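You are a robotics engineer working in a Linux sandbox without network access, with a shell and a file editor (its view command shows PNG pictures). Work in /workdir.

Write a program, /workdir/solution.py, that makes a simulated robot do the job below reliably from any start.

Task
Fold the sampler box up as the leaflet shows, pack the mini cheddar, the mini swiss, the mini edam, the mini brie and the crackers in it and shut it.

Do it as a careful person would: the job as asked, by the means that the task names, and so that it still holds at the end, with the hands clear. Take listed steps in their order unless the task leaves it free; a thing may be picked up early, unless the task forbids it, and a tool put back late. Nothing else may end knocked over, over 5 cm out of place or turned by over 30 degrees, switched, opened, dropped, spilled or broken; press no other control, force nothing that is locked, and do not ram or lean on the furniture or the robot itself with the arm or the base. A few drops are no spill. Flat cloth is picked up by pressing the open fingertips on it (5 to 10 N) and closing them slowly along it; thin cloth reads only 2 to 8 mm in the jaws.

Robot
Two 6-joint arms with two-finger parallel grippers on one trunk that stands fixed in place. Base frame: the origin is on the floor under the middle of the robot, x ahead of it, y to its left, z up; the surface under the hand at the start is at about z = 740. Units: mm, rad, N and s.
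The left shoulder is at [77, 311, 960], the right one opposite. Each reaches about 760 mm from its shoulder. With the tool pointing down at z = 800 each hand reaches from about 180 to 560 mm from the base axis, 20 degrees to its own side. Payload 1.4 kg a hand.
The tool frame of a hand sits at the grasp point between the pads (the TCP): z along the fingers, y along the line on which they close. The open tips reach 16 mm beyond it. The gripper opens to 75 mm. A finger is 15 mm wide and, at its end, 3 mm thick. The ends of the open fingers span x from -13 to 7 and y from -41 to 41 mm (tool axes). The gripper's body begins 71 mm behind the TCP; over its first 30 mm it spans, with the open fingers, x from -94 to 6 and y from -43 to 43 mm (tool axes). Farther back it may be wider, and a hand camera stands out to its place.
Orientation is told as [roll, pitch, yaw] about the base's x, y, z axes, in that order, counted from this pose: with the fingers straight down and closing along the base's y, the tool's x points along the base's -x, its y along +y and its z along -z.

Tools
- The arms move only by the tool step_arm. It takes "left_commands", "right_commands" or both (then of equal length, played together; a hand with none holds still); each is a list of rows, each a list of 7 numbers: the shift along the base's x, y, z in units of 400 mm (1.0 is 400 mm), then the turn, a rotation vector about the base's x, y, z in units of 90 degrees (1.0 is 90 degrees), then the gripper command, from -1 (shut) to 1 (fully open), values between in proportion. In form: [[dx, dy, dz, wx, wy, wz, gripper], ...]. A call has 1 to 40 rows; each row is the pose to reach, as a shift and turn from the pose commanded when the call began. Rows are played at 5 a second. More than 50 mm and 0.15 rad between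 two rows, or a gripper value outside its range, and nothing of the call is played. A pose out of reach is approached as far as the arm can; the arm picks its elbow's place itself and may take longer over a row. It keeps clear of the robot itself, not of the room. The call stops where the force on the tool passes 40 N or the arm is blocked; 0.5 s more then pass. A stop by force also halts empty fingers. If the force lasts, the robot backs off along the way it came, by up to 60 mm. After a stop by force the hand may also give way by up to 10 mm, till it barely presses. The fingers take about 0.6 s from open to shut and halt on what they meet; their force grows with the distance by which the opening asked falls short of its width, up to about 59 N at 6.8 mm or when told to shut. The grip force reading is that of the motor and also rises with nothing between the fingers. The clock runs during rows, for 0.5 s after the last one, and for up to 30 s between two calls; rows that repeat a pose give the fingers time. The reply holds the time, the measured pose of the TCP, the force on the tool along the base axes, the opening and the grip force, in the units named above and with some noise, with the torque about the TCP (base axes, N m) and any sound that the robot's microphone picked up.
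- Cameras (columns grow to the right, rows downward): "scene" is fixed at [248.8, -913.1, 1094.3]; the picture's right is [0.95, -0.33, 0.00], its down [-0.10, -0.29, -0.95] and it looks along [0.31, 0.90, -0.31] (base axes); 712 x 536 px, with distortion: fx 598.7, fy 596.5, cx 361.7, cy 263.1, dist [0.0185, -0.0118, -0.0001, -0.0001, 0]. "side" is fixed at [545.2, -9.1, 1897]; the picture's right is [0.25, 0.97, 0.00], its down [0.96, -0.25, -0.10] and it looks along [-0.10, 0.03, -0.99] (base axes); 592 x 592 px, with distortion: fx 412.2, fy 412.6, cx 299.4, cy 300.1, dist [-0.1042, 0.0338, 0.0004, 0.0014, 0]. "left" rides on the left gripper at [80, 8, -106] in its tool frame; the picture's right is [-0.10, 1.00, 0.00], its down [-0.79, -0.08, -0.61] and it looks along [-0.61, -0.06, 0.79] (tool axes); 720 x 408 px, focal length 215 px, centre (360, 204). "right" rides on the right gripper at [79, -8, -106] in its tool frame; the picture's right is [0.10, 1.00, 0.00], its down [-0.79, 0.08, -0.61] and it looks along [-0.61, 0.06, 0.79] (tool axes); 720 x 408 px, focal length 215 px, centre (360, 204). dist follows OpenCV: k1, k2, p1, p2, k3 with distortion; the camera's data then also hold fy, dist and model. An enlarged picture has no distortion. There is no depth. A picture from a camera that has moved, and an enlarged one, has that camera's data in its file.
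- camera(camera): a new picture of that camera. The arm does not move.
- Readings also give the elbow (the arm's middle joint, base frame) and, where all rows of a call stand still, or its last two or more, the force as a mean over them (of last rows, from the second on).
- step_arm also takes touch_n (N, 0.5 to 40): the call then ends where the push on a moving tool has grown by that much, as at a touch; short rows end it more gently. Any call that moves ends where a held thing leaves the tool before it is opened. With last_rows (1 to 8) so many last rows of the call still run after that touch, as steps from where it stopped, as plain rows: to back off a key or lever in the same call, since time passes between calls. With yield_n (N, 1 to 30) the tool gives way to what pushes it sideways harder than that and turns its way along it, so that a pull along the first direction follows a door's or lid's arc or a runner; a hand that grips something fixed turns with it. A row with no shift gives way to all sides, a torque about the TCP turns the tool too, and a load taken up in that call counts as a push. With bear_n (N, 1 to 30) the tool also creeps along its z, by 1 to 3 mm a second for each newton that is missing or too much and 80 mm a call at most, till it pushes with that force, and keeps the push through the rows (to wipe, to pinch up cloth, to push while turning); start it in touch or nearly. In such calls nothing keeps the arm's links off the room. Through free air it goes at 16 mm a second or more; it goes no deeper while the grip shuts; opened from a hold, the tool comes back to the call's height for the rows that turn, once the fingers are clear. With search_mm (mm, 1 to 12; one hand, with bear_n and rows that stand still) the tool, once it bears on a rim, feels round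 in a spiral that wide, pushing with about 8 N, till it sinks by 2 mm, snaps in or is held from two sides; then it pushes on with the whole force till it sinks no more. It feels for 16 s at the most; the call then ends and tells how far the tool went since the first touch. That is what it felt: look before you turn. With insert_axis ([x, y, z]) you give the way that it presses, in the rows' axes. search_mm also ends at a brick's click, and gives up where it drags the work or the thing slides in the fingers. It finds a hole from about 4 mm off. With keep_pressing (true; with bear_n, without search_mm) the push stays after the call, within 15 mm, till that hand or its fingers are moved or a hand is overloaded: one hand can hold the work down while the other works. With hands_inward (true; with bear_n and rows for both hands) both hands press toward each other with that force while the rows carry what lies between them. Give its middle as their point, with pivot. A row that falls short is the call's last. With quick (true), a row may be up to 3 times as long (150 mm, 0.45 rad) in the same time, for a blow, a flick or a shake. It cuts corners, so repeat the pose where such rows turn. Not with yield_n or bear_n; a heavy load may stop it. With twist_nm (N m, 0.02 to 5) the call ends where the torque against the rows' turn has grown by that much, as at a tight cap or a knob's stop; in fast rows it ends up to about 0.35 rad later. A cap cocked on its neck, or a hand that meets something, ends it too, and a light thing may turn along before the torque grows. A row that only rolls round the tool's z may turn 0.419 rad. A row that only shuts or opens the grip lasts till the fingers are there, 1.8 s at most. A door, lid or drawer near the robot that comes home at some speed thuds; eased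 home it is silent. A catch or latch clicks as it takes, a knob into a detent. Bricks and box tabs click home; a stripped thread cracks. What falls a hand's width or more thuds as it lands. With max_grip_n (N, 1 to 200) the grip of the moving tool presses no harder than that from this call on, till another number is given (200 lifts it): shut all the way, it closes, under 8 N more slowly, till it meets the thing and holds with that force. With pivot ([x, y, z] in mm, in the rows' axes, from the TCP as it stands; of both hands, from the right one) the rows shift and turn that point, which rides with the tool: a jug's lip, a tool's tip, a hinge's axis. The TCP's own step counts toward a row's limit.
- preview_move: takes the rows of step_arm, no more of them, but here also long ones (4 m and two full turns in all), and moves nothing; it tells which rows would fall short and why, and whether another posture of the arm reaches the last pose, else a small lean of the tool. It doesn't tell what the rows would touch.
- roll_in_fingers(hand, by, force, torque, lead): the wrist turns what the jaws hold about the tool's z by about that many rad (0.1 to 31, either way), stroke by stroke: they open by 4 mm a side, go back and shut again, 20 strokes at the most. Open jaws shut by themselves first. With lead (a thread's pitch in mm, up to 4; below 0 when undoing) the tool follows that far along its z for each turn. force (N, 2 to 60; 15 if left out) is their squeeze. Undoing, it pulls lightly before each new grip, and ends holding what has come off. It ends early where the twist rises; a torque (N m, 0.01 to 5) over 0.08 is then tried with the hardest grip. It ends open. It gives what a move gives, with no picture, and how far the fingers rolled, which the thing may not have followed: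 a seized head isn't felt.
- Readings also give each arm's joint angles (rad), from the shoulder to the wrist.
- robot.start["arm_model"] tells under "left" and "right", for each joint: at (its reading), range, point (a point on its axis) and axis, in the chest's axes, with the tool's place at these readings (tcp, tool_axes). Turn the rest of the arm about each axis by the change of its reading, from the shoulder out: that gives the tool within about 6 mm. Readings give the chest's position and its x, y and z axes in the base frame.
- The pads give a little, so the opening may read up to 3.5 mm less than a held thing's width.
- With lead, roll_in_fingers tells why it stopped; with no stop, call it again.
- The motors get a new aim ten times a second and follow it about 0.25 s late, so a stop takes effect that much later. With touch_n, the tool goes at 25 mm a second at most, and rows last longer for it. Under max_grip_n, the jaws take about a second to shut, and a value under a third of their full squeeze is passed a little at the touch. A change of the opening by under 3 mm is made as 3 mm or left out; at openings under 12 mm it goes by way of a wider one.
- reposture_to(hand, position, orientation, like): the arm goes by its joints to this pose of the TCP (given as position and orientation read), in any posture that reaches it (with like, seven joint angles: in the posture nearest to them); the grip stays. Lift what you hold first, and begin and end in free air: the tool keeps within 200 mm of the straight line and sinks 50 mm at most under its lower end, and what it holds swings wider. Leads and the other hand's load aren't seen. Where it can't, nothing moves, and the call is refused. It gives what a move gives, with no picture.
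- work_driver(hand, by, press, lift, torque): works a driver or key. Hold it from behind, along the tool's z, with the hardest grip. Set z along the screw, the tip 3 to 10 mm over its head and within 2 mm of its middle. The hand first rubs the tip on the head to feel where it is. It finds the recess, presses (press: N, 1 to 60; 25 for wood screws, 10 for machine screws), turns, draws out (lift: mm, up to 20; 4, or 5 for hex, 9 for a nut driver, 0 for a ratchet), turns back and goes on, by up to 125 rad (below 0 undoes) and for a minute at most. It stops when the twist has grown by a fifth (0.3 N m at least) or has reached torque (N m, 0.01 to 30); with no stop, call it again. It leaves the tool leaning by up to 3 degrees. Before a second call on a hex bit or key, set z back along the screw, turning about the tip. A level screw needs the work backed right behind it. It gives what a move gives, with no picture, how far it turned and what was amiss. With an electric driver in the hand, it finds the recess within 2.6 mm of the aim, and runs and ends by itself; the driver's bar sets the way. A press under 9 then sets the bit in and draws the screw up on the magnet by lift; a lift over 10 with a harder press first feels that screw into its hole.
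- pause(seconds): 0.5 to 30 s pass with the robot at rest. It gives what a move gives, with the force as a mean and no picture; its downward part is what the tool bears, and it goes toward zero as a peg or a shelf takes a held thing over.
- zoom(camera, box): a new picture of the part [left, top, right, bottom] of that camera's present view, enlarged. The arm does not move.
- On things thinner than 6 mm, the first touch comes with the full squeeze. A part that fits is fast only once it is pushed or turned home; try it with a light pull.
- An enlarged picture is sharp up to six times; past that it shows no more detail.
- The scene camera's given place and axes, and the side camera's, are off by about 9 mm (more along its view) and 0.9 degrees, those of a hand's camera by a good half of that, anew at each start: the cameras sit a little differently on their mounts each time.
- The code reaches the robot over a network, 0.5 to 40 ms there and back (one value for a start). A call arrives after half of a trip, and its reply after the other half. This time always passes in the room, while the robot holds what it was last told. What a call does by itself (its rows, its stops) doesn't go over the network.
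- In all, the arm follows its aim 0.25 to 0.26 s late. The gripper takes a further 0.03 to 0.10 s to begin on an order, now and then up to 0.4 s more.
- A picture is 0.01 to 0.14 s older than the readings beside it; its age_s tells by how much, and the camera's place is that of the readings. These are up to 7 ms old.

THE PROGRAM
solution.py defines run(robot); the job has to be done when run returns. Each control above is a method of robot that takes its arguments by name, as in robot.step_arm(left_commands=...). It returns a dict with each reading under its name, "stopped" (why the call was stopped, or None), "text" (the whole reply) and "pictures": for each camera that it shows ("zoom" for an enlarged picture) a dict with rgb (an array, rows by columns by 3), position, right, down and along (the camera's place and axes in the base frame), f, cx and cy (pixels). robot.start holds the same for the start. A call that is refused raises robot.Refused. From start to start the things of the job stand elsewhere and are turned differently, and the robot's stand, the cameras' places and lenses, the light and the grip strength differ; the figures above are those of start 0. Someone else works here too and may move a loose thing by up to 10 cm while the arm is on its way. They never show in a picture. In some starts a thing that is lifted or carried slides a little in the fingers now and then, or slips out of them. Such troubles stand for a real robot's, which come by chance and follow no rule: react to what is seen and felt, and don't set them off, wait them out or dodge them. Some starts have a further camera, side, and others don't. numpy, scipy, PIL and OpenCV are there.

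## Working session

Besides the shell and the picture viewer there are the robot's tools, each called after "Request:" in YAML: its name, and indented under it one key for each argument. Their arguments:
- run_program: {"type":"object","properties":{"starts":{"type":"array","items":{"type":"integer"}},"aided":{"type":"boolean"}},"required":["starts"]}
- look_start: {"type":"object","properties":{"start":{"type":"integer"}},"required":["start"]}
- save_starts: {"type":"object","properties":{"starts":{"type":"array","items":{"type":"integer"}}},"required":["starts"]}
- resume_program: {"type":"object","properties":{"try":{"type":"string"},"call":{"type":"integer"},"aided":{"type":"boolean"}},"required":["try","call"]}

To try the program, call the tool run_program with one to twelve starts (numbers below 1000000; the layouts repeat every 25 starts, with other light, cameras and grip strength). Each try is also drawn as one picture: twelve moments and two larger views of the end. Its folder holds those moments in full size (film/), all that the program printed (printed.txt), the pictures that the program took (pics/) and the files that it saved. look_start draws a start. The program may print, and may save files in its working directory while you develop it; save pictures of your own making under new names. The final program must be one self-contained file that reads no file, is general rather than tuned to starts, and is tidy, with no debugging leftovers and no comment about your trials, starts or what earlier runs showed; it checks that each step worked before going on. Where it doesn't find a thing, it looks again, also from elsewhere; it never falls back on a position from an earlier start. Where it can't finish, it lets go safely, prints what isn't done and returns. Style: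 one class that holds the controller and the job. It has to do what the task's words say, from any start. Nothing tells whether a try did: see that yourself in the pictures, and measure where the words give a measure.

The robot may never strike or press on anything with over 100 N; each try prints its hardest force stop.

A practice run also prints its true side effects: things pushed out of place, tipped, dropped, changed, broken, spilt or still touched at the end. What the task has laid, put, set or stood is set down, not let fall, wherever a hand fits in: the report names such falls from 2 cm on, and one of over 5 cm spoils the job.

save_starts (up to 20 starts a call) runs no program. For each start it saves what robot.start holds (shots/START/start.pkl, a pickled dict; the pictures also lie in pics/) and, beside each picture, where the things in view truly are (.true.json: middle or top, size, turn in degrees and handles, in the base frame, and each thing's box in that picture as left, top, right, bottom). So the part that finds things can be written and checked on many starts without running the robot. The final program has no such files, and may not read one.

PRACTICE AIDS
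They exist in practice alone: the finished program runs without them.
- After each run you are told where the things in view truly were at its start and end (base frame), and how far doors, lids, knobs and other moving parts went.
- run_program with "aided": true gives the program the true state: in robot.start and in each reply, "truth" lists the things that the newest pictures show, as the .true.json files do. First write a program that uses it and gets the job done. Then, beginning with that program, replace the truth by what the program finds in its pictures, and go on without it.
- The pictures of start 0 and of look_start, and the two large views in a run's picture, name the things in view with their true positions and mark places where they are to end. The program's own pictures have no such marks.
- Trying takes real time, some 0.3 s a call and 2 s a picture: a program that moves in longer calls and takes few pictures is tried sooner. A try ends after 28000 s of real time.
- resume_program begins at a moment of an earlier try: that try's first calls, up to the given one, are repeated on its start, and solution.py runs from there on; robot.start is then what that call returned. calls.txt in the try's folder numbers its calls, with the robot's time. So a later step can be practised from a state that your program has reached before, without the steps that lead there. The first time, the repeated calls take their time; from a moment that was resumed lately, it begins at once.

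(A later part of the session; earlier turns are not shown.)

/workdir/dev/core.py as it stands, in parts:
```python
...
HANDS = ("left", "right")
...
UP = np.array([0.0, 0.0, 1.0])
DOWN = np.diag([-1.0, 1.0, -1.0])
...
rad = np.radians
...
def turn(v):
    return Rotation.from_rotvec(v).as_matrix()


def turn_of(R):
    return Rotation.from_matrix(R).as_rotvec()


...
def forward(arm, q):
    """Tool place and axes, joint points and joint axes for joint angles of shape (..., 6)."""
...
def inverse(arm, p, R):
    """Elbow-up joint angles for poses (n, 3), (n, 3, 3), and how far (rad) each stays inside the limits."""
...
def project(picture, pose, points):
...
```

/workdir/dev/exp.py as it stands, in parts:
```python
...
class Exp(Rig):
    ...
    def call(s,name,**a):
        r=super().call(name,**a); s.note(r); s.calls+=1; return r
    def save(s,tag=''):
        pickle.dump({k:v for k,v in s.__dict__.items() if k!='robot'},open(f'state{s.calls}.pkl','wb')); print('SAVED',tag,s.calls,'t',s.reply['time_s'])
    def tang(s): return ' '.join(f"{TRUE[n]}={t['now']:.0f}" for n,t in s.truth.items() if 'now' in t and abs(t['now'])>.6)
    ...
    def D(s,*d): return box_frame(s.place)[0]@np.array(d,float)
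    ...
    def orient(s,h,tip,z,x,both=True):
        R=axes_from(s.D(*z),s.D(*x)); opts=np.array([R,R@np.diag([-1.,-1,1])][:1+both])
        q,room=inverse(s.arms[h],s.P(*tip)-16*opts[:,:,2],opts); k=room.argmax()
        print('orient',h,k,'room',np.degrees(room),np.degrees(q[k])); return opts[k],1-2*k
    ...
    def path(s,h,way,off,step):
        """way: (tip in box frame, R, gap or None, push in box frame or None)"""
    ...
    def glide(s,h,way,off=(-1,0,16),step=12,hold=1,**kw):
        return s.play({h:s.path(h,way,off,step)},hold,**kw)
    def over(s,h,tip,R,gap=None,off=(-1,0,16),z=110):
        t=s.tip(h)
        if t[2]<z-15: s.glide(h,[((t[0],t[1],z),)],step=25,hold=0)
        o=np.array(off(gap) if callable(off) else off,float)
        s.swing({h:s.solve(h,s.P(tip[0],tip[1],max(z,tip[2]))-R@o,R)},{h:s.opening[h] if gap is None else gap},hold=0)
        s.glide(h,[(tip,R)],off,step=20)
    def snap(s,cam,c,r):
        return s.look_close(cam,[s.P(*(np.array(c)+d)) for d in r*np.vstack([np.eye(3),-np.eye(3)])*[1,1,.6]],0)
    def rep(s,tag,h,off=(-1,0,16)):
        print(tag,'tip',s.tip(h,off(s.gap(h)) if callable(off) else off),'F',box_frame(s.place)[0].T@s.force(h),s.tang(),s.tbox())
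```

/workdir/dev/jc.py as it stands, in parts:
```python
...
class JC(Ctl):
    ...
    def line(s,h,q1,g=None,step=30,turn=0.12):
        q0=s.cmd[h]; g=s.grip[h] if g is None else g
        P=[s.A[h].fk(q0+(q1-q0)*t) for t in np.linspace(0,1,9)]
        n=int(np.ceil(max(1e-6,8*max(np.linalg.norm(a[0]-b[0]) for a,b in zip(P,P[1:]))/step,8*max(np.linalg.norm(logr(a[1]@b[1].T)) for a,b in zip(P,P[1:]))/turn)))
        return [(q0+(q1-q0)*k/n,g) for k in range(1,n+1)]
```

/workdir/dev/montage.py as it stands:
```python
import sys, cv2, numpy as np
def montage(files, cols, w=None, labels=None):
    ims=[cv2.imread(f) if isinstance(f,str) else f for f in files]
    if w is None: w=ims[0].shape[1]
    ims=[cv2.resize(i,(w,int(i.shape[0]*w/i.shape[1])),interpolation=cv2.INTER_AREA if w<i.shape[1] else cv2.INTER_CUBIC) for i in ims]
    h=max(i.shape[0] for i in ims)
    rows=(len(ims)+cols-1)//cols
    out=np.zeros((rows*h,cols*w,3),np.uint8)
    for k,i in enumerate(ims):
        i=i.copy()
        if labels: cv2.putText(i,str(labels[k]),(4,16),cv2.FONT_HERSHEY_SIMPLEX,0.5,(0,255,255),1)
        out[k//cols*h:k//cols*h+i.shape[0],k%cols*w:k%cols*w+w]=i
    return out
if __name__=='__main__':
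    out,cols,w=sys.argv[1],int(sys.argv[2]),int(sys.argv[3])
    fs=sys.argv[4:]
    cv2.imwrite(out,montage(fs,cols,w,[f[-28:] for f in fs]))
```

Request:
run_program:
  starts: [11]
  aided: true

```text
start 11: the program ran to its end; ended at 65 s after 40 calls; force stops 0; side effects: none; picture: runs/012_start11/film.png
truly, at the start (base frame, mm): sampler box middle [418.0, 6.0, 741.0], turned -168.0 degrees; mini cheddar middle [612.0, 175.0, 751.0], turned -37.0 degrees; sampler box inside top [418.0, 4.0, 743.0], turned -168.0 degrees; mini swiss middle [495.0, -439.0, 751.0], turned -144.0 degrees; mini edam middle [639.0, 376.0, 751.0], turned 49.0 degrees; mini brie middle [384.0, 341.0, 751.0], turned 163.0 degrees; crackers middle [702.0, -331.0, 751.0], turned 104.0 degrees; sampler box right front ear middle [270.0, 104.0, 741.0], turned to -0.0 degrees (shut 90.0, open 0.0); sampler box wall top middle [384.0, 160.0, 741.0], turned to -0.0 degrees (shut 90.0, open 0.0); sampler box front wall middle [390.0, 131.0, 741.0], turned to -0.0 degrees (shut 90.0, open 0.0); sampler box inner wall middle [378.0, 189.0, 741.0], turned to 0.0 degrees (shut 90.0, open 0.0); sampler box right side middle [298.0, -21.0, 741.0], turned to 0.0 degrees (shut 90.0, open 0.0); sampler box left front ear middle [511.0, 157.0, 741.0], turned to -0.0 degrees (shut 90.0, open 0.0); sampler box left side middle [538.0, 32.0, 741.0], turned to 0.0 degrees (shut 90.0, open 0.0); sampler box right lid wing middle [362.0, -268.0, 741.0], turned to 0.0 degrees (shut 90.0, open 0.0); sampler box right back ear middle [325.0, -145.0, 741.0], turned to 0.0 degrees (shut 90.0, open 0.0)
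truly, at the end (base frame, mm): sampler box middle [418.0, 6.0, 741.0], turned -168.0 degrees; mini cheddar middle [612.0, 175.0, 751.0], turned -37.0 degrees; sampler box inside top [418.0, 4.0, 743.0], turned -168.0 degrees; mini swiss middle [495.0, -439.0, 751.0], turned -144.0 degrees; mini edam middle [639.0, 376.0, 751.0], turned 49.0 degrees; mini brie middle [384.0, 341.0, 751.0], turned 163.0 degrees; crackers middle [702.0, -331.0, 751.0], turned 104.0 degrees; sampler box right lid wing middle [362.0, -268.0, 741.0], turned to 0.0 degrees (shut 90.0, open 0.0); sampler box lid flap middle [497.0, -356.0, 741.0], turned to 0.0 degrees (shut 90.0, open 0.0); sampler box inner wall middle [378.0, 189.0, 741.0], turned to 0.0 degrees (shut 90.0, open 0.0); sampler box lid middle [472.0, -240.0, 741.0], turned to 0.0 degrees (shut 90.0, open 0.0); sampler box wall top middle [384.0, 160.0, 741.0], turned to -0.0 degrees (shut 90.0, open 0.0); sampler box right back ear middle [325.0, -145.0, 741.0], turned to 0.0 degrees (shut 90.0, open 0.0); sampler box front wall middle [390.0, 131.0, 741.0], turned to -0.0 degrees (shut 90.0, open 0.0); sampler box right front ear middle [270.0, 104.0, 741.0], turned to -0.0 degrees (shut 90.0, open 0.0)
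truly, parts that move: sampler box right front ear turns from 90 (shut) to 0 (open) degrees: -0 at the start, -0 to -0 on the way, -0 at the end; sampler box wall top turns from 90 (shut) to 0 (open) degrees: -0 at the start, -0 to -0 on the way, -0 at the end; sampler box front wall turns from 90 (shut) to 0 (open) degrees: -0 at the start, -0 to -0 on the way, -0 at the end; sampler box inner wall turns from 90 (shut) to 0 (open) degrees: 0 at the start, 0 to 0 on the way, 0 at the end; sampler box right side turns from 90 (shut) to 0 (open) degrees: 0 at the start, 0 to 0 on the way, 0 at the end; sampler box left front ear turns from 90 (shut) to 0 (open) degrees: -0 at the start, -0 to -0 on the way, -0 at the end; sampler box left side turns from 90 (shut) to 0 (open) degrees: 0 at the start, 0 to 0 on the way, 0 at the end; sampler box right lid wing turns from 90 (shut) to 0 (open) degrees: 0 at the start, 0 to 0 on the way, 0 at the end
(np.float64(0.9296068256044016), 12, np.float64(0.4673109209314817))
[414.8   6.9] 192.70863457807258 box [418.0, 6.0, 741.0] -168.0 tilt 0
[-0.2 -0.   0.3  2.2  0.3  2.5] [  82.5    4.1 -105.8] [24.3  2.2 -4.2]
[ 0.5 -0.3 -0.6 -1.6  0.9 -0.6] [  71.9   -6.9 -106.7] [ 1.   0.1 -2.5]
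SAVED survey 31 t 59.5
75.1 75.1
40.0 40.0
9.9 9.9
SAVED tips 40 t 65.1
```

```bash
cd /workdir; ls runs/012_start11/pics | tail -14; cat > dev/t_tips.py <<'E'
from exp import *
from montage import montage
import json,glob
S=pickle.load(open('/workdir/runs/012_start11/state40.pkl','rb'))
fs=sorted(glob.glob('/workdir/runs/012_start11/pics/*.png'))[-6:]
ims=[]
for f,g in zip(fs,(75.1,75.1,40,40,9.9,9.9)):
    h='left' if 'left' in f else 'right'
    im=cv2.imread(f); pic=S['start0']['pictures'][h]
    big=cv2.resize(im[130:290,220:500],None,fx=3,fy=3,interpolation=cv2.INTER_CUBIC)
    for sg in (1,-1):
        for pt,col in (((0,0,0),(0,0,255)),((4,0,16),(0,255,255)),((4,3,16),(255,0,0)),((-6,0,16),(255,0,255))):
            u=project(pic,S['mounts'][h],np.array([pt[0],sg*(g/2+pt[1]),pt[2]])); u=(u-[220,130])*3
            cv2.circle(big,(int(u[0]),int(u[1])),2,col,-1)
    ims.append(big)
cv2.imwrite('/workdir/dev/m.png',montage(ims,2,700))
E
cd dev; python3 t_tips.py
```

```text
039_zoom.json
039_zoom.png
041_left.json
041_left.png
042_right.json
042_right.png
044_left.json
044_left.png
045_right.json
045_right.png
048_left.json
048_left.png
049_right.json
049_right.png
```

View /workdir/dev/m.png

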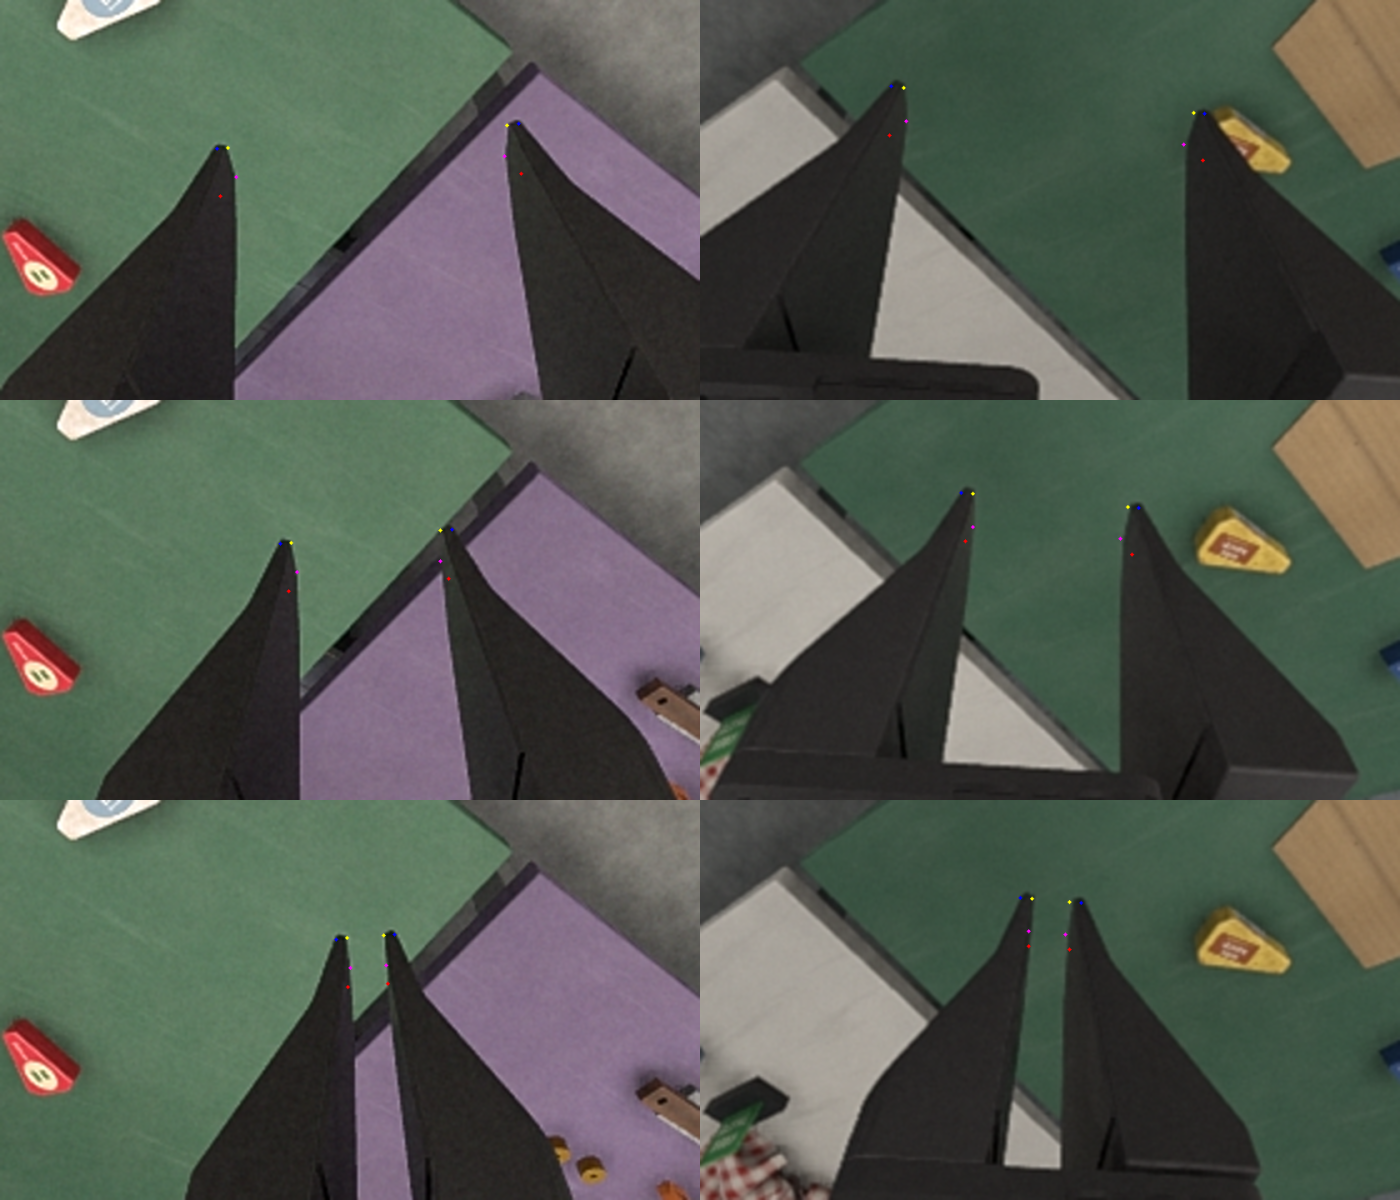

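```bash
cd /workdir; cat > solution.py <<'E'
import sys
sys.path.insert(0,'/workdir/dev')
from exp import *
def run(robot):
    c=Exp(robot,'/workdir/runs/012_start11/state31.pkl')
    rng=np.random.default_rng(1); out=[]; t0=time.time()
    def target(h):
        sd=1 if h=='left' else -1
        while True:
            p=np.array([rng.uniform(180,560),sd*rng.uniform(-120,200),rng.uniform(755,880)])
            a=rng.uniform(0,6.28); R=turn(rng.uniform(0,.9)*np.array([np.cos(a),np.sin(a),0]))@turn(rng.uniform(-3.14,3.14)*UP)@DOWN
            q,room=inverse(c.nominal[h],p[None],R[None])
            if room[0]>.1: return q[0]
    for k in range(900):
        Q={}; args={}
        hs=HANDS if k%4 else (HANDS[k//4%2],)
        for h in hs:
            Q[h]=np.linspace(c.command[h],target(h),21)[1:]
            p0,R0=forward(c.nominal[h],c.command[h])[:2]; p,R=forward(c.nominal[h],Q[h])[:2]
            args[h+'_commands']=np.c_[(p-p0)/400,turn_of(R@R0.T)/(np.pi/2),np.zeros(20)].tolist()
        r=robot.preview_move(**args); out.append((Q,r['text']))
        if time.time()-t0>400: break
    pickle.dump(out,open('guard.pkl','wb')); print(len(out),time.time()-t0)
    for o in [o for o in out if 'fall' in o[1]][:3]: print(o[1][:700])
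E
```

```text
(no output)
```

Request:
resume_program:
  try: "012_start11"
  call: 31
  aided: true

```text
start 11: the program ran to its end; ended at 68 s after 900 calls; force stops 0; side effects: none; picture: runs/013_start11/film.png
truly, at the start (base frame, mm): sampler box middle [418.0, 6.0, 741.0], turned -168.0 degrees; mini cheddar middle [612.0, 175.0, 751.0], turned -37.0 degrees; sampler box inside top [418.0, 4.0, 743.0], turned -168.0 degrees; mini swiss middle [495.0, -439.0, 751.0], turned -144.0 degrees; mini edam middle [639.0, 376.0, 751.0], turned 49.0 degrees; mini brie middle [384.0, 341.0, 751.0], turned 163.0 degrees; crackers middle [702.0, -331.0, 751.0], turned 104.0 degrees; sampler box right front ear middle [270.0, 104.0, 741.0], turned to -0.0 degrees (shut 90.0, open 0.0); sampler box wall top middle [384.0, 160.0, 741.0], turned to -0.0 degrees (shut 90.0, open 0.0); sampler box front wall middle [390.0, 131.0, 741.0], turned to -0.0 degrees (shut 90.0, open 0.0); sampler box inner wall middle [378.0, 189.0, 741.0], turned to 0.0 degrees (shut 90.0, open 0.0); sampler box right side middle [298.0, -21.0, 741.0], turned to 0.0 degrees (shut 90.0, open 0.0); sampler box left front ear middle [511.0, 157.0, 741.0], turned to -0.0 degrees (shut 90.0, open 0.0); sampler box left side middle [538.0, 32.0, 741.0], turned to 0.0 degrees (shut 90.0, open 0.0); sampler box right lid wing middle [362.0, -268.0, 741.0], turned to 0.0 degrees (shut 90.0, open 0.0); sampler box right back ear middle [325.0, -145.0, 741.0], turned to 0.0 degrees (shut 90.0, open 0.0)
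truly, at the end (base frame, mm): sampler box middle [418.0, 6.0, 741.0], turned -168.0 degrees; mini cheddar middle [612.0, 175.0, 751.0], turned -37.0 degrees; sampler box inside top [418.0, 4.0, 743.0], turned -168.0 degrees; mini swiss middle [495.0, -439.0, 751.0], turned -144.0 degrees; mini edam middle [639.0, 376.0, 751.0], turned 49.0 degrees; mini brie middle [384.0, 341.0, 751.0], turned 163.0 degrees; crackers middle [702.0, -331.0, 751.0], turned 104.0 degrees; sampler box right lid wing middle [362.0, -268.0, 741.0], turned to 0.0 degrees (shut 90.0, open 0.0); sampler box lid flap middle [497.0, -356.0, 741.0], turned to 0.0 degrees (shut 90.0, open 0.0); sampler box inner wall middle [378.0, 189.0, 741.0], turned to 0.0 degrees (shut 90.0, open 0.0); sampler box lid middle [472.0, -240.0, 741.0], turned to 0.0 degrees (shut 90.0, open 0.0); sampler box wall top middle [384.0, 160.0, 741.0], turned to -0.0 degrees (shut 90.0, open 0.0); sampler box right back ear middle [325.0, -145.0, 741.0], turned to 0.0 degrees (shut 90.0, open 0.0); sampler box front wall middle [390.0, 131.0, 741.0], turned to -0.0 degrees (shut 90.0, open 0.0); sampler box right front ear middle [270.0, 104.0, 741.0], turned to -0.0 degrees (shut 90.0, open 0.0)
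truly, parts that move: sampler box right front ear turns from 90 (shut) to 0 (open) degrees: -0 at the start, -0 to -0 on the way, -0 at the end; sampler box wall top turns from 90 (shut) to 0 (open) degrees: -0 at the start, -0 to -0 on the way, -0 at the end; sampler box front wall turns from 90 (shut) to 0 (open) degrees: -0 at the start, -0 to -0 on the way, -0 at the end; sampler box inner wall turns from 90 (shut) to 0 (open) degrees: 0 at the start, 0 to 0 on the way, 0 at the end; sampler box right side turns from 90 (shut) to 0 (open) degrees: 0 at the start, 0 to 0 on the way, 0 at the end; sampler box left front ear turns from 90 (shut) to 0 (open) degrees: -0 at the start, -0 to -0 on the way, -0 at the end; sampler box left side turns from 90 (shut) to 0 (open) degrees: 0 at the start, 0 to 0 on the way, 0 at the end; sampler box right lid wing turns from 90 (shut) to 0 (open) degrees: 0 at the start, 0 to 0 on the way, 0 at the end
900 138.20596837997437
left hand would fall short: row 18, 19 (row 18: the arm would meet the other arm; short by 5.0 mm and 0.017 rad; another posture of the arm reaches the last pose)
right hand would fall short: row 19, 20 (row 19: the arm would meet the other arm; short by 34.0 mm and 0.14 rad; another posture of the arm reaches the last pose)
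left hand would fall short: row 17, 18 (row 17: the arm would meet the other arm; short by 22.0 mm and 0.052 rad; another posture of the arm reaches the last pose)
right hand would fall short: row 17, 18 (row 17: the arm would meet the other arm; short by 23.0 mm and 0.035 rad; another posture of the arm reaches the last pose)
left hand would fall short: row 19, 20 (row 19: the arm would meet the robot's body; short by 12.0 mm and 0.035 rad; no clear posture reaches the last pose from here; it does with the tool turned by [-0.07, 0.244, -0.07] rad about the base axes)
right hand would fall short: row 20 (row 20: the arm would meet the other arm; short by 26.0 mm and 0.035 rad; another posture of the arm reaches the last pose)
```

```bash
cd /workdir/dev; cat > t_guard.py <<'E'
from exp import *
import re,collections
S=pickle.load(open('/workdir/runs/012_start11/state31.pkl','rb')); D=pickle.load(open('/workdir/runs/013_start11/guard.pkl','rb'))
A=S['nominal']; cnt=collections.Counter(); ok=[];bad=[];body=[]
for Q,t in D:
    F={h:Q.get(h,np.tile(S['command'][h],(20,1))) for h in HANDS}
    ev=[(int(m[2]),m[1],m[3],float(m[4])) for m in re.finditer(r'(left|right) hand would fall short: .*?\(row (\d+): (.*?); short by ([\d.]+)',t)]
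    n=20
    if ev:
        n=min(ev)[0]-1; e=min(ev); cnt[e[2]]+=1
        (bad if 'other' in e[2] else body).append((np.r_[F['left'][n],F['right'][n]],e))
    if n: ok.append(np.r_[F['left'][n-1],F['right'][n-1]])
    else: print(t[:200])
print(cnt,len(ok))
pickle.dump((A,np.array(ok),bad,body),open('guard2.pkl','wb'))
a=A['left']; print(a.points,a.tcp,a.wrist,a.at, np.degrees(a.range))
def segs(h,q):
    p,R,pts,ax=forward(A[h],q); T=lambda *v:p+R@np.array(v,float)
    return {'upper':(pts[:,1],pts[:,2]),'fore':(pts[:,2],pts[:,3]),'wrist':(pts[:,3],pts[:,4]),'motor':(pts[:,4],T(0,0,-100)),'rail':(T(-80,0,-85),T(0,0,-85)),'finger':(T(0,0,-70),T(0,0,16)),'cam':(T(0,0,-106),T(80,0,-106))}
def dists(q):
    L,R=segs('left',q[:,:6]),segs('right',q[:,6:]); u=np.linspace(0,1,12)[:,None,None]; out={}
    for a in L:
        for b in R:
            pa=L[a][0]*(1-u)+L[a][1]*u; pb=R[b][0]*(1-u)+R[b][1]*u
            d=np.linalg.norm(pa[:,None]-pb[None],axis=-1).min((0,1)); k=tuple(sorted((a,b))); out[k]=np.minimum(out.get(k,1e9),d)
    return out
do=dists(np.array(ok)); db=dists(np.array([b[0] for b in bad]))
for k in do: print(k,np.sort(do[k])[:4],np.sort(db[k])[:3])
for q,e in body[:40]:
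    h=e[1]; qq=q[:6] if h=='left' else q[6:]; p,R,pts,ax=forward(A[h],qq); print(h[0],e[2][-12:],e[3],p,pts[4],p+R@[80,0,-106],p+R@[-90,0,-85])
E
python3 t_guard.py | head -90
```

```text
Counter({'the arm would meet the other arm': 233, "the arm would meet the robot's body": 127, 'joint 6 at its end (1 is at the shoulder)': 60, "the arm can't take that pose from this posture": 6, 'joint 4 at its end (1 is at the shoulder)': 5}) 900
[[  60.1  299.9  919. ]
 [  77.4  289.8  959.9]
 [ 135.2  256.1 1215.3]
 [ 352.   129.9 1189. ]
 [ 386.1  110.  1115. ]
 [ 351.7  129.5 1079.7]] [306.9 128.6 949. ] [ 351.9  129.9 1115. ] [0.5 0.3 1.7 1.2 1.6 0.5] [[-148.  173.]
 [ -88.  118.]
 [   2.  175.]
 [ -88.   88.]
 [   2.  178.]
 [-118.  118.]]
('upper', 'upper') [202.4 291.9 299.1 301.6] [283.1 303.2 303.6]
('fore', 'upper') [110.9 128.  137.  140.4] [ 94.6 121.4 127.4]
('upper', 'wrist') [128.  130.4 133.3 136.6] [ 94.6 106.1 112.8]
('motor', 'upper') [133.3 134.  140.2 152.8] [106.1 119.4 128.1]
('rail', 'upper') [170.9 187.4 196.4 198. ] [131.6 164.  164.5]
('finger', 'upper') [226.7 227.3 233.6 233.8] [186.3 198.2 208.9]
('cam', 'upper') [162.2 166.6 172.  183.5] [140.9 142.7 160.9]
('fore', 'fore') [15.7 17.4 20.9 59.8] [38.8 63.8 63.8]
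('fore', 'wrist') [15.7 21.6 28.4 33.7] [36.6 52.9 55.5]
('fore', 'motor') [25.8 38.1 67.4 77. ] [52.9 62.7 62.8]
('fore', 'rail') [81.2 97.4 98.8 99.7] [70.  70.6 74.2]
('finger', 'fore') [111.6 114.9 118.  118.3] [79.5 99.1 99.3]
('cam', 'fore') [50.2 68.5 73.4 79.2] [26.2 45.9 52.3]
('wrist', 'wrist') [23.6 44.3 50.7 56.2] [31.3 35.4 38.3]
('motor', 'wrist') [23.6 38.6 57.2 58.3] [31.3 34.5 35.6]
('rail', 'wrist') [37.4 45.8 62.4 65.5] [18.6 29.9 34.8]
('finger', 'wrist') [42.  65.2 91.1 92.8] [50.1 56.1 57.8]
('cam', 'wrist') [17.1 40.5 49.3 53.7] [ 9.7 14.5 24. ]
('motor', 'motor') [38.6 55.4 58.9 63.9] [34.5 35.6 37.2]
('motor', 'rail') [31.8 35.8 37.4 55.2] [18.6 19.3 23.3]
('finger', 'motor') [24.5 40.4 44.8 65.2] [23.2 50.  51. ]
('cam', 'motor') [ 3.  13.9 21.5 26.2] [ 3.2  7.7 10.5]
('rail', 'rail') [25.4 49.2 55.7 57.4] [ 8.5 10.9 17.1]
('finger', 'rail') [13.2 20.4 21.3 46.4] [17.5 28.7 30.5]
('cam', 'rail') [14.4 15.  16.6 22.1] [14.1 17.5 17.5]
('finger', 'finger') [ 4.8 35.4 42.6 48.2] [ 4.8 25.7 31.3]
('cam', 'finger') [10.3 22.3 22.9 38.4] [ 1.6  7.1 28.3]
('cam', 'cam') [ 3.7  5.5 20.1 26.3] [2.8 8.5 9.4]
l robot's body 12.0 [238.9  93.1 808.5] [203.9  51.3 984.8] [120.1 126.1 857.8] [264.4  63.8 926. ]
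r he shoulder) 13.0 [301.5 -45.7 797. ] [236.7 -10.2 956.7] [338.1 -99.  913. ] [201.6  -9.7 860.6]
r robot's body 16.0 [ 208.6 -188.1  822.5] [ 185.7 -142.7 1001.4] [ 106.9 -245.8  885.5] [ 230.4 -137.1  933.2]
l robot's body 23.0 [260.3  58.2 781.1] [215.8  -9.1 943.4] [278.5 128.2 892.5] [192.4 -14.9 854.4]
l robot's body 13.0 [224.9  -4.7 766.7] [221.8 -51.2 946.3] [204.3  93.4 853.8] [220.3 -76.6 867.4]
l he shoulder) 12.0 [292.3  70.1 810.2] [223.8  52.4 971.6] [323.1 140.  918.8] [192.3  38.1 875.8]
l robot's body 5.0 [276.8  50.9 810.3] [241.1  11.6 980.9] [316.8 123.6 914. ] [200.6  -0.5 893.2]
l robot's body 26.0 [258.8  59.7 852.2] [194.8 -98.8 916.8] [269.4  31.9 981.6] [184.6 -39.4 850.9]
l robot's body 20.0 [267.4  17.1 804.6] [208.8 -61.1 956.9] [286.4  72.8 923.7] [188.6 -55.7 866.4]
r robot's body 17.0 [246.8  97.3 764.3] [245.1 159.5 935.8] [290.5  20.6 863.5] [204.5 168.6 856.3]
r robot's body 14.0 [209.7  75.8 848.8] [ 172.6  160.7 1007.5] [229.1  10.  962.5] [155.3 159.2 922.3]
r robot's body 24.0 [183.7  15.4 871.4] [ 107.2   74.3 1026.9] [197.  -56.7 982.2] [101.4  78.7 938.8]
l robot's body 16.0 [197.6 -45.9 824.7] [242.6 -95.7 998.2] [180.1  46.1 918.9] [ 234.6 -116.3  919.6]
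r robot's body 15.0 [199.6  -2.2 832.4] [267.1 -79.4 987.5] [ 156.9 -124.7  860.8] [267.8 -17.  934.6]
l robot's body 17.0 [234.3 -42.9 766.6] [256.8  22.8 935.5] [278.7  81.  784.3] [210.2 -37.  887.9]
r robot's body 22.0 [194.8 -93.7 837.2] [157.8  12.8 981.8] [  78.9 -108.1  900.5] [223.  -21.8 934. ]
r he shoulder) 12.0 [261.6 -78.1 860.7] [ 224.7  -16.3 1021.9] [ 317.8 -115.   975.2] [174.8 -29.9 934.6]
r he shoulder) 15.0 [278.9  10.  821.5] [333.   35.2 986.1] [380.  -47.5 885.6] [242.3  41.3 935.5]
l robot's body 4.0 [235.6  42.9 770.4] [247.3 -41.6 933.7] [245.8 118.  879.4] [222.6 -49.4 851.9]
l he shoulder) 27.0 [492.9  29.5 847.4] [ 437.    13.1 1010.4] [526.7  93.4 958.8] [394.   -5.1 913.5]
l robot's body 16.0 [240.1  55.9 809.2] [237.7 -49.5 956.4] [289.4  97.4 925.3] [191.1 -34.6 877.9]
l robot's body 5.0 [238.2 168.1 868.2] [ 130.1  106.4 1006.2] [141.6 249.7 908.8] [189.4  90.9 951.8]
l he shoulder) 13.0 [236.7  69.6 888.6] [ 218.8   11.7 1055. ] [304.5 112.3 994.6] [160.7  21.6 973.7]
l he shoulder) 8.0 [250.8 141.1 857.4] [ 237.    88.1 1023.9] [317.1 184.5 964. ] [173.8  93.3 941.8]
r he shoulder) 19.0 [293.3   6.7 899. ] [ 276.2   77.6 1060. ] [ 362.3  -25.7 1007.7] [216.8  60.4 980.2]
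l robot's body 20.0 [263.7 178.4 802.3] [206.1  92.8 957. ] [145.9 216.3 850.4] [265.3 104.8 901.8]
l robot's body 23.0 [304.1  35.8 758.8] [251.6  63.7 930.3] [175.8  32.9 792.8] [318.8  85.  871.4]
r robot's body 15.0 [245.6 -59.9 830.8] [224.7  81.  946.7] [260.1 -81.4 961.1] [204.2  50.8 867.5]
l he shoulder) 10.0 [270.7 161.3 816.3] [234.6   9.  900.8] [326.6 121.3 929.9] [187.5  73.3 842.2]
r robot's body 10.0 [ 206.6 -193.9  844.3] [ 198.4 -220.3 1026.9] [ 147.  -304.2  888.1] [ 209.8 -164.3  964.4]
r robot's body 7.0 [210.7 -33.  824.8] [251.1  92.5 950.6] [276.8 -67.2 934.8] [191.9  73.2 885.5]
l robot's body 11.0 [184.3 119.2 850.5] [302.9  82.2 975.1] [177.2  25.1 944. ] [273.3 165.3 923.1]
l he shoulder) 17.0 [341.3   1.4 833.6] [363.6 -49.8 998.6] [432.2  38.9 922.8] [281.4 -41.8 933. ]
r robot's body 6.0 [ 275.1 -150.   816.2] [199.4 -36.7 936.1] [ 259.1 -184.9  943.3] [199.4 -56.8 846.6]
r robot's body 11.0 [ 203.7 -191.7  760.5] [ 305.5 -114.   884.5] [ 289.8 -255.3  839.2] [217.8 -99.9 842.4]
r he shoulder) 16.0 [395.8  35.3 779.4] [307.    5.1 928.2] [412.4 -64.8 865.1] [287.5  49.2 837.7]
l robot's body 7.0 [259.8 181.5 785.2] [272.9 112.3 947.8] [314.7 240.  891.1] [210.5 105.7 869.7]
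r robot's body 25.0 [243.7 -44.4 768.8] [265.6  -4.7 943.9] [140.2 -24.8 849.8] [307.8 -50.  874.5]
l he shoulder) 18.0 [266.3 -25.2 776.8] [234.7 -53.1 950.1] [321.5  43.8 875.9] [187.5 -62.3 864.8]
l robot's body 20.0 [231.6 108.8 800.1] [206.9 -33.9 908.8] [111.5  76.8 846.9] [271.2  28.6 885.6]
```

```bash
cd /workdir/dev; cat > t_guard2.py <<'E'
from exp import *
A,ok,bad,body=pickle.load(open('guard2.pkl','rb'))
body=[b for b in body if 'body' in b[1][2]]
def balls(h,q):
    p,R,pts,ax=forward(A[h],q); T=lambda *v:p+R@np.array(v,float)
    L=lambda a,b,n:[a+(b-a)*u for u in np.linspace(0,1,n)]
    g={'upper':L(pts[:,1],pts[:,2],8)[2:],'fore':L(pts[:,2],pts[:,3],8),'wrist':L(pts[:,3],pts[:,4],3),'motor':L(pts[:,4],T(-45,0,-100),3),
     'body':[T(x,y,-88) for x in (-74,-14) for y in (-23,23)],'tip':[T(0,y,z) for y in (-20,20) for z in (8,-20,-50)],'cam':[T(80,8 if h=='left' else -8,-112)],'stalk':[T(20,0,-130),T(50,0,-125)]}
    return {k:np.stack(v,1) for k,v in g.items()}
def boxd(P,lo,hi): return np.linalg.norm(np.maximum(np.maximum(lo-P,P-hi),0),axis=-1).min(1)
names=list(balls('left',ok[:1,:6]))
Bo=[balls('left',ok[:,:6]),balls('right',ok[:,6:])]
Bb=[balls(e[1],(q[:6] if e[1]=='left' else q[6:])[None]) for q,e in body]; Bb={k:np.concatenate([b[k] for b in Bb]) for k in names}; sh=np.array([e[3] for q,e in body])
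def cl(B,x): return np.array([boxd(B[k],np.array([-200,-400,x[1]]),np.array([x[0],400,x[2]]))-r for k,r in list(zip(names,x[3:]))[1:]])
x0=np.r_[130,870,905,35,35,35,35,20,10,15,10]
def res(x): 
    o=np.minimum(cl(Bo[0],x).min(0),cl(Bo[1],x).min(0)); b=cl(Bb,x).min(0)
    return np.r_[np.minimum(o,0),np.maximum(b,0),(b+sh*.5)*.2,(x-x0)*.2]
o=least_squares(res,x0,loss='soft_l1',f_scale=3); print(names,o.x); b=cl(Bb,o.x); print(np.sort(b.min(0))[-12:],np.bincount(b.argmin(0))); print(np.sort(np.minimum(cl(Bo[0],o.x).min(0),cl(Bo[1],o.x).min(0)))[:12])
Q=np.array([b[0] for b in bad]); L,R=balls('left',Q[:,:6]),balls('right',Q[:,6:])
r=dict(zip(names,[35,35,35,35,20,10,15,10]))
def cl2(L,R): return np.array([np.linalg.norm(L[a][:,:,None]-R[b][:,None],axis=-1).min((1,2))-r[a]-r[b] for a in names for b in names])
d=cl2(L,R); print('bad pct',np.percentile(d.min(0),[10,50,80,90,95,100])); k=np.argsort(-d.min(0))[:14]; print([(names[j//8],names[j%8],int(d[j,i])) for i,j in zip(k,d.argmin(0)[k])])
d=cl2(*Bo); print('ok',np.sort(d.min(0))[:300:10])
E
python3 t_guard2.py
```

```text
['upper', 'fore', 'wrist', 'motor', 'body', 'tip', 'cam', 'stalk'] [230.6 806.1 898.1  35.   29.9   0.6   0.6   0.1   0.1   0.    0.1]
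[-0.1 -0.1 -0.1 -0.1 -0.1 -0.1 -0.1 -0.1 -0.1 -0.1  0.4  0.5] [ 1  0 40 45 26  0 15]
[-0.6 -0.6 -0.6 -0.6 -0.6 -0.6 -0.6 -0.6 -0.6 -0.6 -0.6 -0.6]
bad pct [-22.3   1.2  20.1  27.4  33.1 125.5]
[('body', 'cam', 125), ('cam', 'body', 106), ('body', 'cam', 103), ('fore', 'wrist', 98), ('body', 'wrist', 98), ('wrist', 'body', 48), ('body', 'body', 46), ('wrist', 'cam', 40), ('body', 'wrist', 37), ('fore', 'body', 35), ('wrist', 'fore', 34), ('wrist', 'fore', 33), ('wrist', 'body', 33), ('wrist', 'wrist', 32)]
ok [-56.5 -16.5  -2.7   5.2  10.3  13.1  16.8  20.2  21.9  23.9  28.   29.7  30.7  33.5  35.3  36.6  37.6  39.2  40.9  42.4  44.6  45.7  47.4  48.9  50.4  52.8  54.2  55.1  58.   58.9]
```

```bash
cd /workdir/dev; python3 - <<'E'
s=open('t_guard2.py').read()
s=s.replace("def boxd(P,lo,hi): return np.linalg.norm(np.maximum(np.maximum(lo-P,P-hi),0),axis=-1).min(1)",
"def boxd(P,lo,hi):\n    d=np.maximum(lo-P,P-hi); return (np.linalg.norm(np.maximum(d,0),axis=-1)+np.minimum(d.max(-1),0)).min(1)")
s=s.replace("x0=np.r_[130,870,905,35,35,35,35,20,10,15,10]","x0=np.r_[150,870,905,35,55,55,55,40,30,35,30]").replace("(x-x0)*.2]","(x-x0)*.5]").replace("(b+sh*.5)*.2","(b+sh*.5)*.5")
s=s[:s.index("Q=np.array([b[0]")]
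open('t_guard2.py','w').write(s)
E
python3 t_guard2.py
```

```text
['upper', 'fore', 'wrist', 'motor', 'body', 'tip', 'cam', 'stalk'] [183.9 814.1 875.   35.   57.2  21.9  16.5  16.1   3.2  -5.3   2. ]
[ 5.2  5.6  5.6  5.9  6.6  6.8  7.6  8.1  8.2 12.  24.1 49.1] [ 1  0  1 61 36 25  3]
[-29.8 -13.2 -12.9 -12.1 -11.6 -10.   -7.7  -7.7  -6.4  -4.9  -4.9  -4.3]
```

```bash
cd /workdir/dev; cat >> t_guard2.py <<'E'
im=np.full((600,1500,3),255,np.uint8)
col=dict(wrist=(0,160,0),motor=(200,0,0),body=(0,0,0),tip=(0,160,220),cam=(200,0,200))
for j,(a,b) in enumerate(((0,80),(80,160),(160,400))):
    for x in range(50,300,50): cv2.line(im,(j*500+2*(x-50),0),(j*500+2*(x-50),600),(220,220,220)); cv2.putText(im,str(x),(j*500+2*(x-50),590),0,.4,(0,0,0))
    for z in range(750,1050,50): cv2.line(im,(j*500,2*(1040-z)),(j*500+500,2*(1040-z)),(220,220,220)); cv2.putText(im,str(z),(j*500,2*(1040-z)),0,.4,(0,0,0))
    for B in Bo:
        for k in col:
            for p in B[k].reshape(-1,3):
                if a<=abs(p[1])<b and p[0]<295: cv2.circle(im,(int(j*500+2*(p[0]-50)),int(2*(1040-p[2]))),2,col[k],-1)
cv2.imwrite('m.png',im)
E
python3 t_guard2.py >/dev/null; python3 -c "
import cv2
from montage import montage
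a=cv2.imread('m.png'); b=[cv2.imread('/workdir/shots/%d/pics/000_scene.png'%s) for s in (3,6)]
import numpy as np
cv2.imwrite('m.png',np.vstack([a,cv2.resize(np.hstack([cv2.resize(x,(750,560)) for x in b]),(1500,560))]))"
```

```text
(no output)
```

View /workdir/dev/m.png

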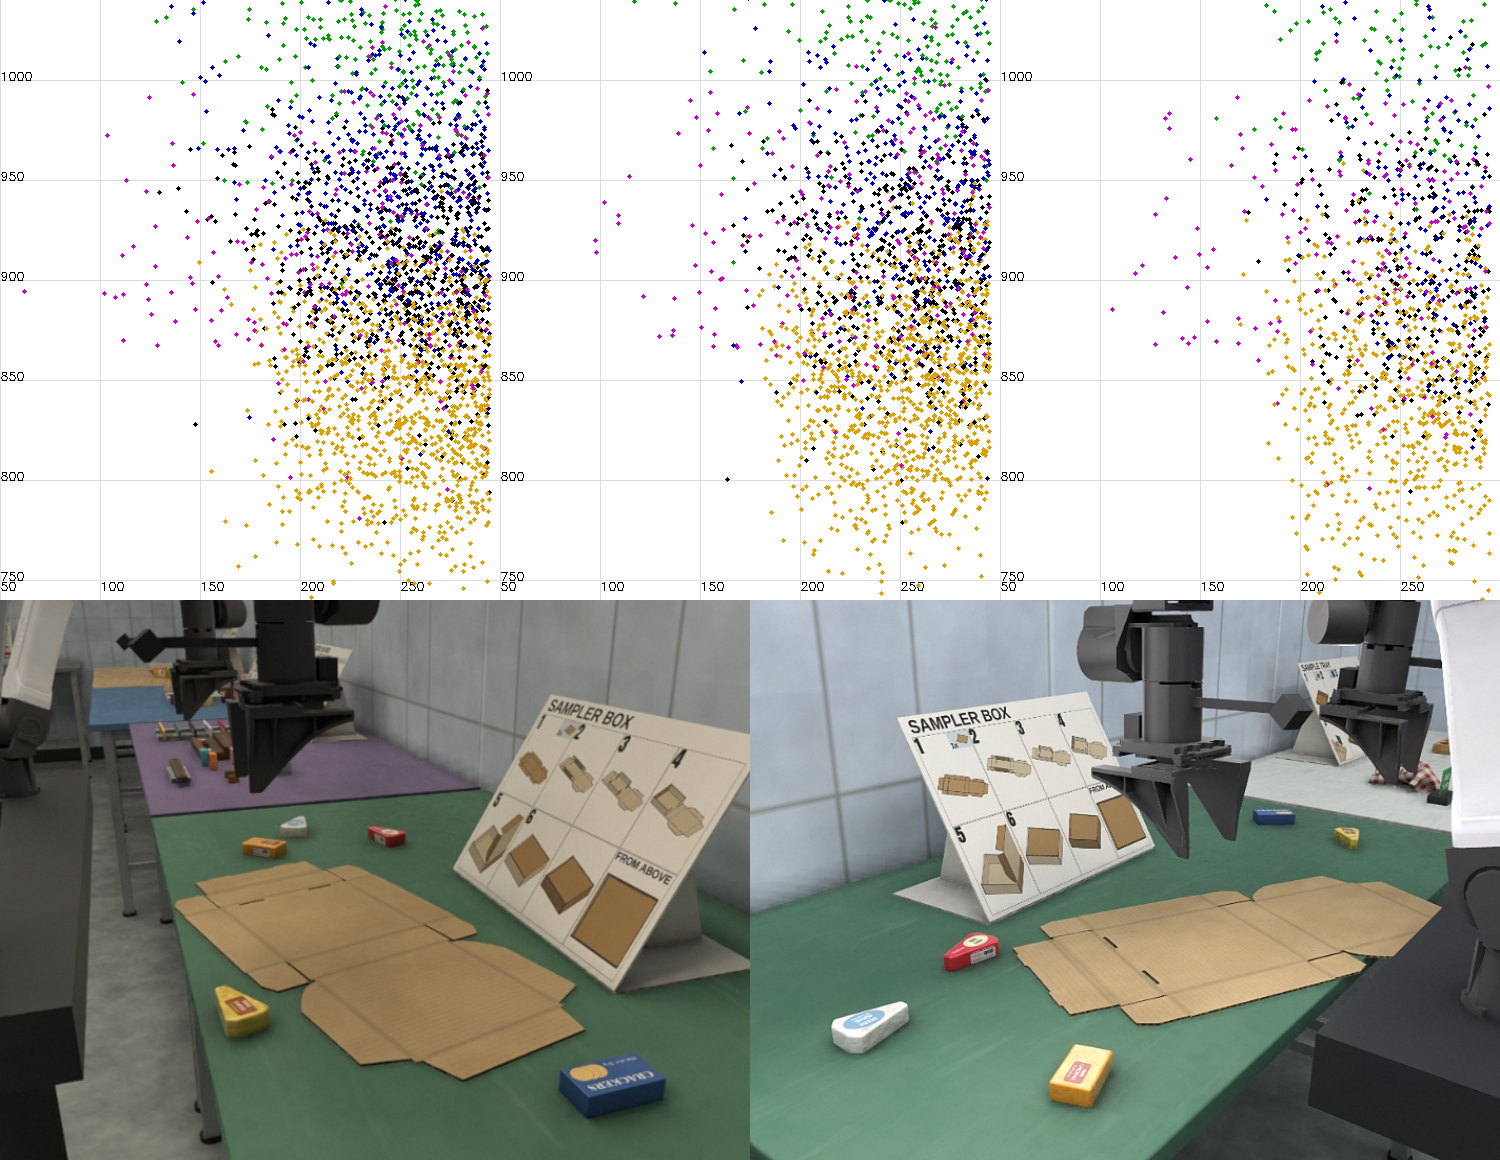

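```bash
cd /workdir
cat >> dev/exp.py <<'E'
    def play(s,plans,hold=0,**o):
        args={}
        for h,(q,g) in plans.items():
            n=max(len(x[0]) for x in plans.values()); qq=q[np.minimum(np.linspace(0,n-1,min(n,12)).astype(int),len(q)-1)]
            (p0,R0),(p,R)=(forward(s.nominal[h],x)[:2] for x in (s.command[h],qq))
            args[h+'_commands']=np.c_[(p-p0)/400,turn_of(R@R0.T)/(np.pi/2),np.zeros(len(p))].tolist()
        t=s.call('preview_move',**args)['text']
        if 'short' in t: print('PREVIEW',t[:200]); s.save('short'); raise SystemExit
        return super().play(plans,hold,**o)
    def pin(s,h,p,x,z=(0,0,-1),gap=60,f=8):
        R,_=s.orient(h,p,z,x,both=False); s.over(h,(p[0],p[1],10),R,gap)
        s.glide(h,[((p[0],p[1],3),R,None,(0,0,-f))],step=4,hold=2)
E
cat > solution.py <<'E'
import sys
sys.path.insert(0,'/workdir/dev')
from exp import *
def run(robot):
    c=Exp(robot,'/workdir/runs/012_start11/state31.pkl')
    c.pin('right',(-20,70,3),(0.5,1,0)); c.rep('pin','right')
    h='left'; a=rad(15); Y=-50
    R,sg=c.orient(h,(150,Y,0),(-np.sin(a),0,-np.cos(a)),(0,1,0))
    sy=np.sign(R[:,1]@c.D(1,0,0)); off=lambda g:(-1,sy*g/2,16)
    c.over(h,(156,Y,12),R,40,off); c.rep('above',h,off); c.save()
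    def go(x,z,f):
        c.glide(h,[((x,Y,z),R,None,f)],off,step=4,hold=1); c.rep(f'{x:.0f},{z:.0f}',h,off)
    go(155,0,(0,0,-2)); go(150,0.5,(-4,0,0)); c.snap(h,(140,Y,5),30)
    for th in (4,8,15,25,35,45):
        t=rad(th); go(96.5+53.3*np.cos(t),.5+53.3*np.sin(t),(-4*np.cos(t),0,-4*np.sin(t)*.5))
    c.snap('scene',(100,0,30),120)
    for th in (60,75,90):
        t=rad(th); go(96.5+46*np.cos(t)+2,46*np.sin(t),(-1,0,0))
    c.snap('scene',(100,0,30),120); c.save()
    go(120,46,None); go(125,75,None); c.call('pause',seconds=3); c.snap('side',(100,0,30),150); print(c.tang())
E
```

```text
(no output)
```

Request:
resume_program:
  try: "012_start11"
  call: 31
  aided: true

```text
start 11: the program ran to its end; ended at 68 s after 7 calls; force stops 0; side effects: sampler is still touched; picture: runs/014_start11/film.png
truly, at the start (base frame, mm): sampler box middle [418.0, 6.0, 741.0], turned -168.0 degrees; mini cheddar middle [612.0, 175.0, 751.0], turned -37.0 degrees; sampler box inside top [418.0, 4.0, 743.0], turned -168.0 degrees; mini swiss middle [495.0, -439.0, 751.0], turned -144.0 degrees; mini edam middle [639.0, 376.0, 751.0], turned 49.0 degrees; mini brie middle [384.0, 341.0, 751.0], turned 163.0 degrees; crackers middle [702.0, -331.0, 751.0], turned 104.0 degrees; sampler box right front ear middle [270.0, 104.0, 741.0], turned to -0.0 degrees (shut 90.0, open 0.0); sampler box wall top middle [384.0, 160.0, 741.0], turned to -0.0 degrees (shut 90.0, open 0.0); sampler box front wall middle [390.0, 131.0, 741.0], turned to -0.0 degrees (shut 90.0, open 0.0); sampler box inner wall middle [378.0, 189.0, 741.0], turned to 0.0 degrees (shut 90.0, open 0.0); sampler box right side middle [298.0, -21.0, 741.0], turned to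 0.0 degrees (shut 90.0, open 0.0); sampler box left front ear middle [511.0, 157.0, 741.0], turned to -0.0 degrees (shut 90.0, open 0.0); sampler box left side middle [538.0, 32.0, 741.0], turned to 0.0 degrees (shut 90.0, open 0.0); sampler box right lid wing middle [362.0, -268.0, 741.0], turned to 0.0 degrees (shut 90.0, open 0.0); sampler box right back ear middle [325.0, -145.0, 741.0], turned to 0.0 degrees (shut 90.0, open 0.0)
truly, at the end (base frame, mm): sampler box middle [418.0, 6.0, 741.0], turned -168.0 degrees; mini cheddar middle [612.0, 175.0, 751.0], turned -37.0 degrees; sampler box inside top [418.0, 4.0, 743.0], turned -168.0 degrees; mini swiss middle [495.0, -439.0, 751.0], turned -144.0 degrees; mini edam middle [639.0, 376.0, 751.0], turned 49.0 degrees; mini brie middle [384.0, 341.0, 751.0], turned 163.0 degrees; crackers middle [702.0, -331.0, 751.0], turned 104.0 degrees; sampler box back wall middle [446.0, -120.0, 741.0], turned to 0.0 degrees (shut 90.0, open 0.0); sampler box left back ear middle [566.0, -93.0, 742.0], turned to 0.0 degrees (shut 90.0, open 0.0); sampler box left side middle [538.0, 32.0, 742.0], turned to 0.0 degrees (shut 90.0, open 0.0); sampler box right back ear middle [325.0, -145.0, 742.0], turned to 0.0 degrees (shut 90.0, open 0.0); sampler box right side middle [298.0, -21.0, 742.0], turned to 0.0 degrees (shut 90.0, open 0.0); sampler box lid middle [472.0, -240.0, 741.0], turned to -0.0 degrees (shut 90.0, open 0.0); sampler box front wall middle [390.0, 131.0, 742.0], turned to 0.0 degrees (shut 90.0, open 0.0); sampler box left lid wing middle [583.0, -219.0, 741.0], turned to 0.0 degrees (shut 90.0, open 0.0); sampler box right lid wing middle [362.0, -268.0, 742.0], turned to -0.0 degrees (shut 90.0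, open 0.0)
truly, parts that move: sampler box right front ear turns from 90 (shut) to 0 (open) degrees: -0 at the start, -0 to -0 on the way, -0 at the end; sampler box wall top turns from 90 (shut) to 0 (open) degrees: -0 at the start, -0 to -0 on the way, -0 at the end; sampler box front wall turns from 90 (shut) to 0 (open) degrees: -0 at the start, -0 to -0 on the way, 0 at the end; sampler box inner wall turns from 90 (shut) to 0 (open) degrees: 0 at the start, 0 to 0 on the way, 0 at the end; sampler box right side turns from 90 (shut) to 0 (open) degrees: 0 at the start, 0 to 0 on the way, 0 at the end; sampler box left front ear turns from 90 (shut) to 0 (open) degrees: -0 at the start, -0 to -0 on the way, -0 at the end; sampler box left side turns from 90 (shut) to 0 (open) degrees: 0 at the start, 0 to 0 on the way, 0 at the end; sampler box right lid wing turns from 90 (shut) to 0 (open) degrees: 0 at the start, 0 to 0 on the way, -0 at the end
orient right 0 room [28.8] [ 34.9  64.7  56.5  59.2  89.6 -41.2]
pin tip [-16.2  69.    2.4] F [ 1.4 -0.6 10.4]  box [418.0, 6.0, 741.0] -168.0 tilt 0
orient left 1 room [-45.6  59.6] [ 65.2  37.7 111.   28.4 103.7 -12.5]
PREVIEW left hand would fall short: row 11, 12 (row 11: the arm would meet the other arm; short by 19.0 mm and 0.07 rad; no clear posture reaches the last pose from here; it does with the tool turned by [-0.1
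SAVED short 38 t 67.9
```

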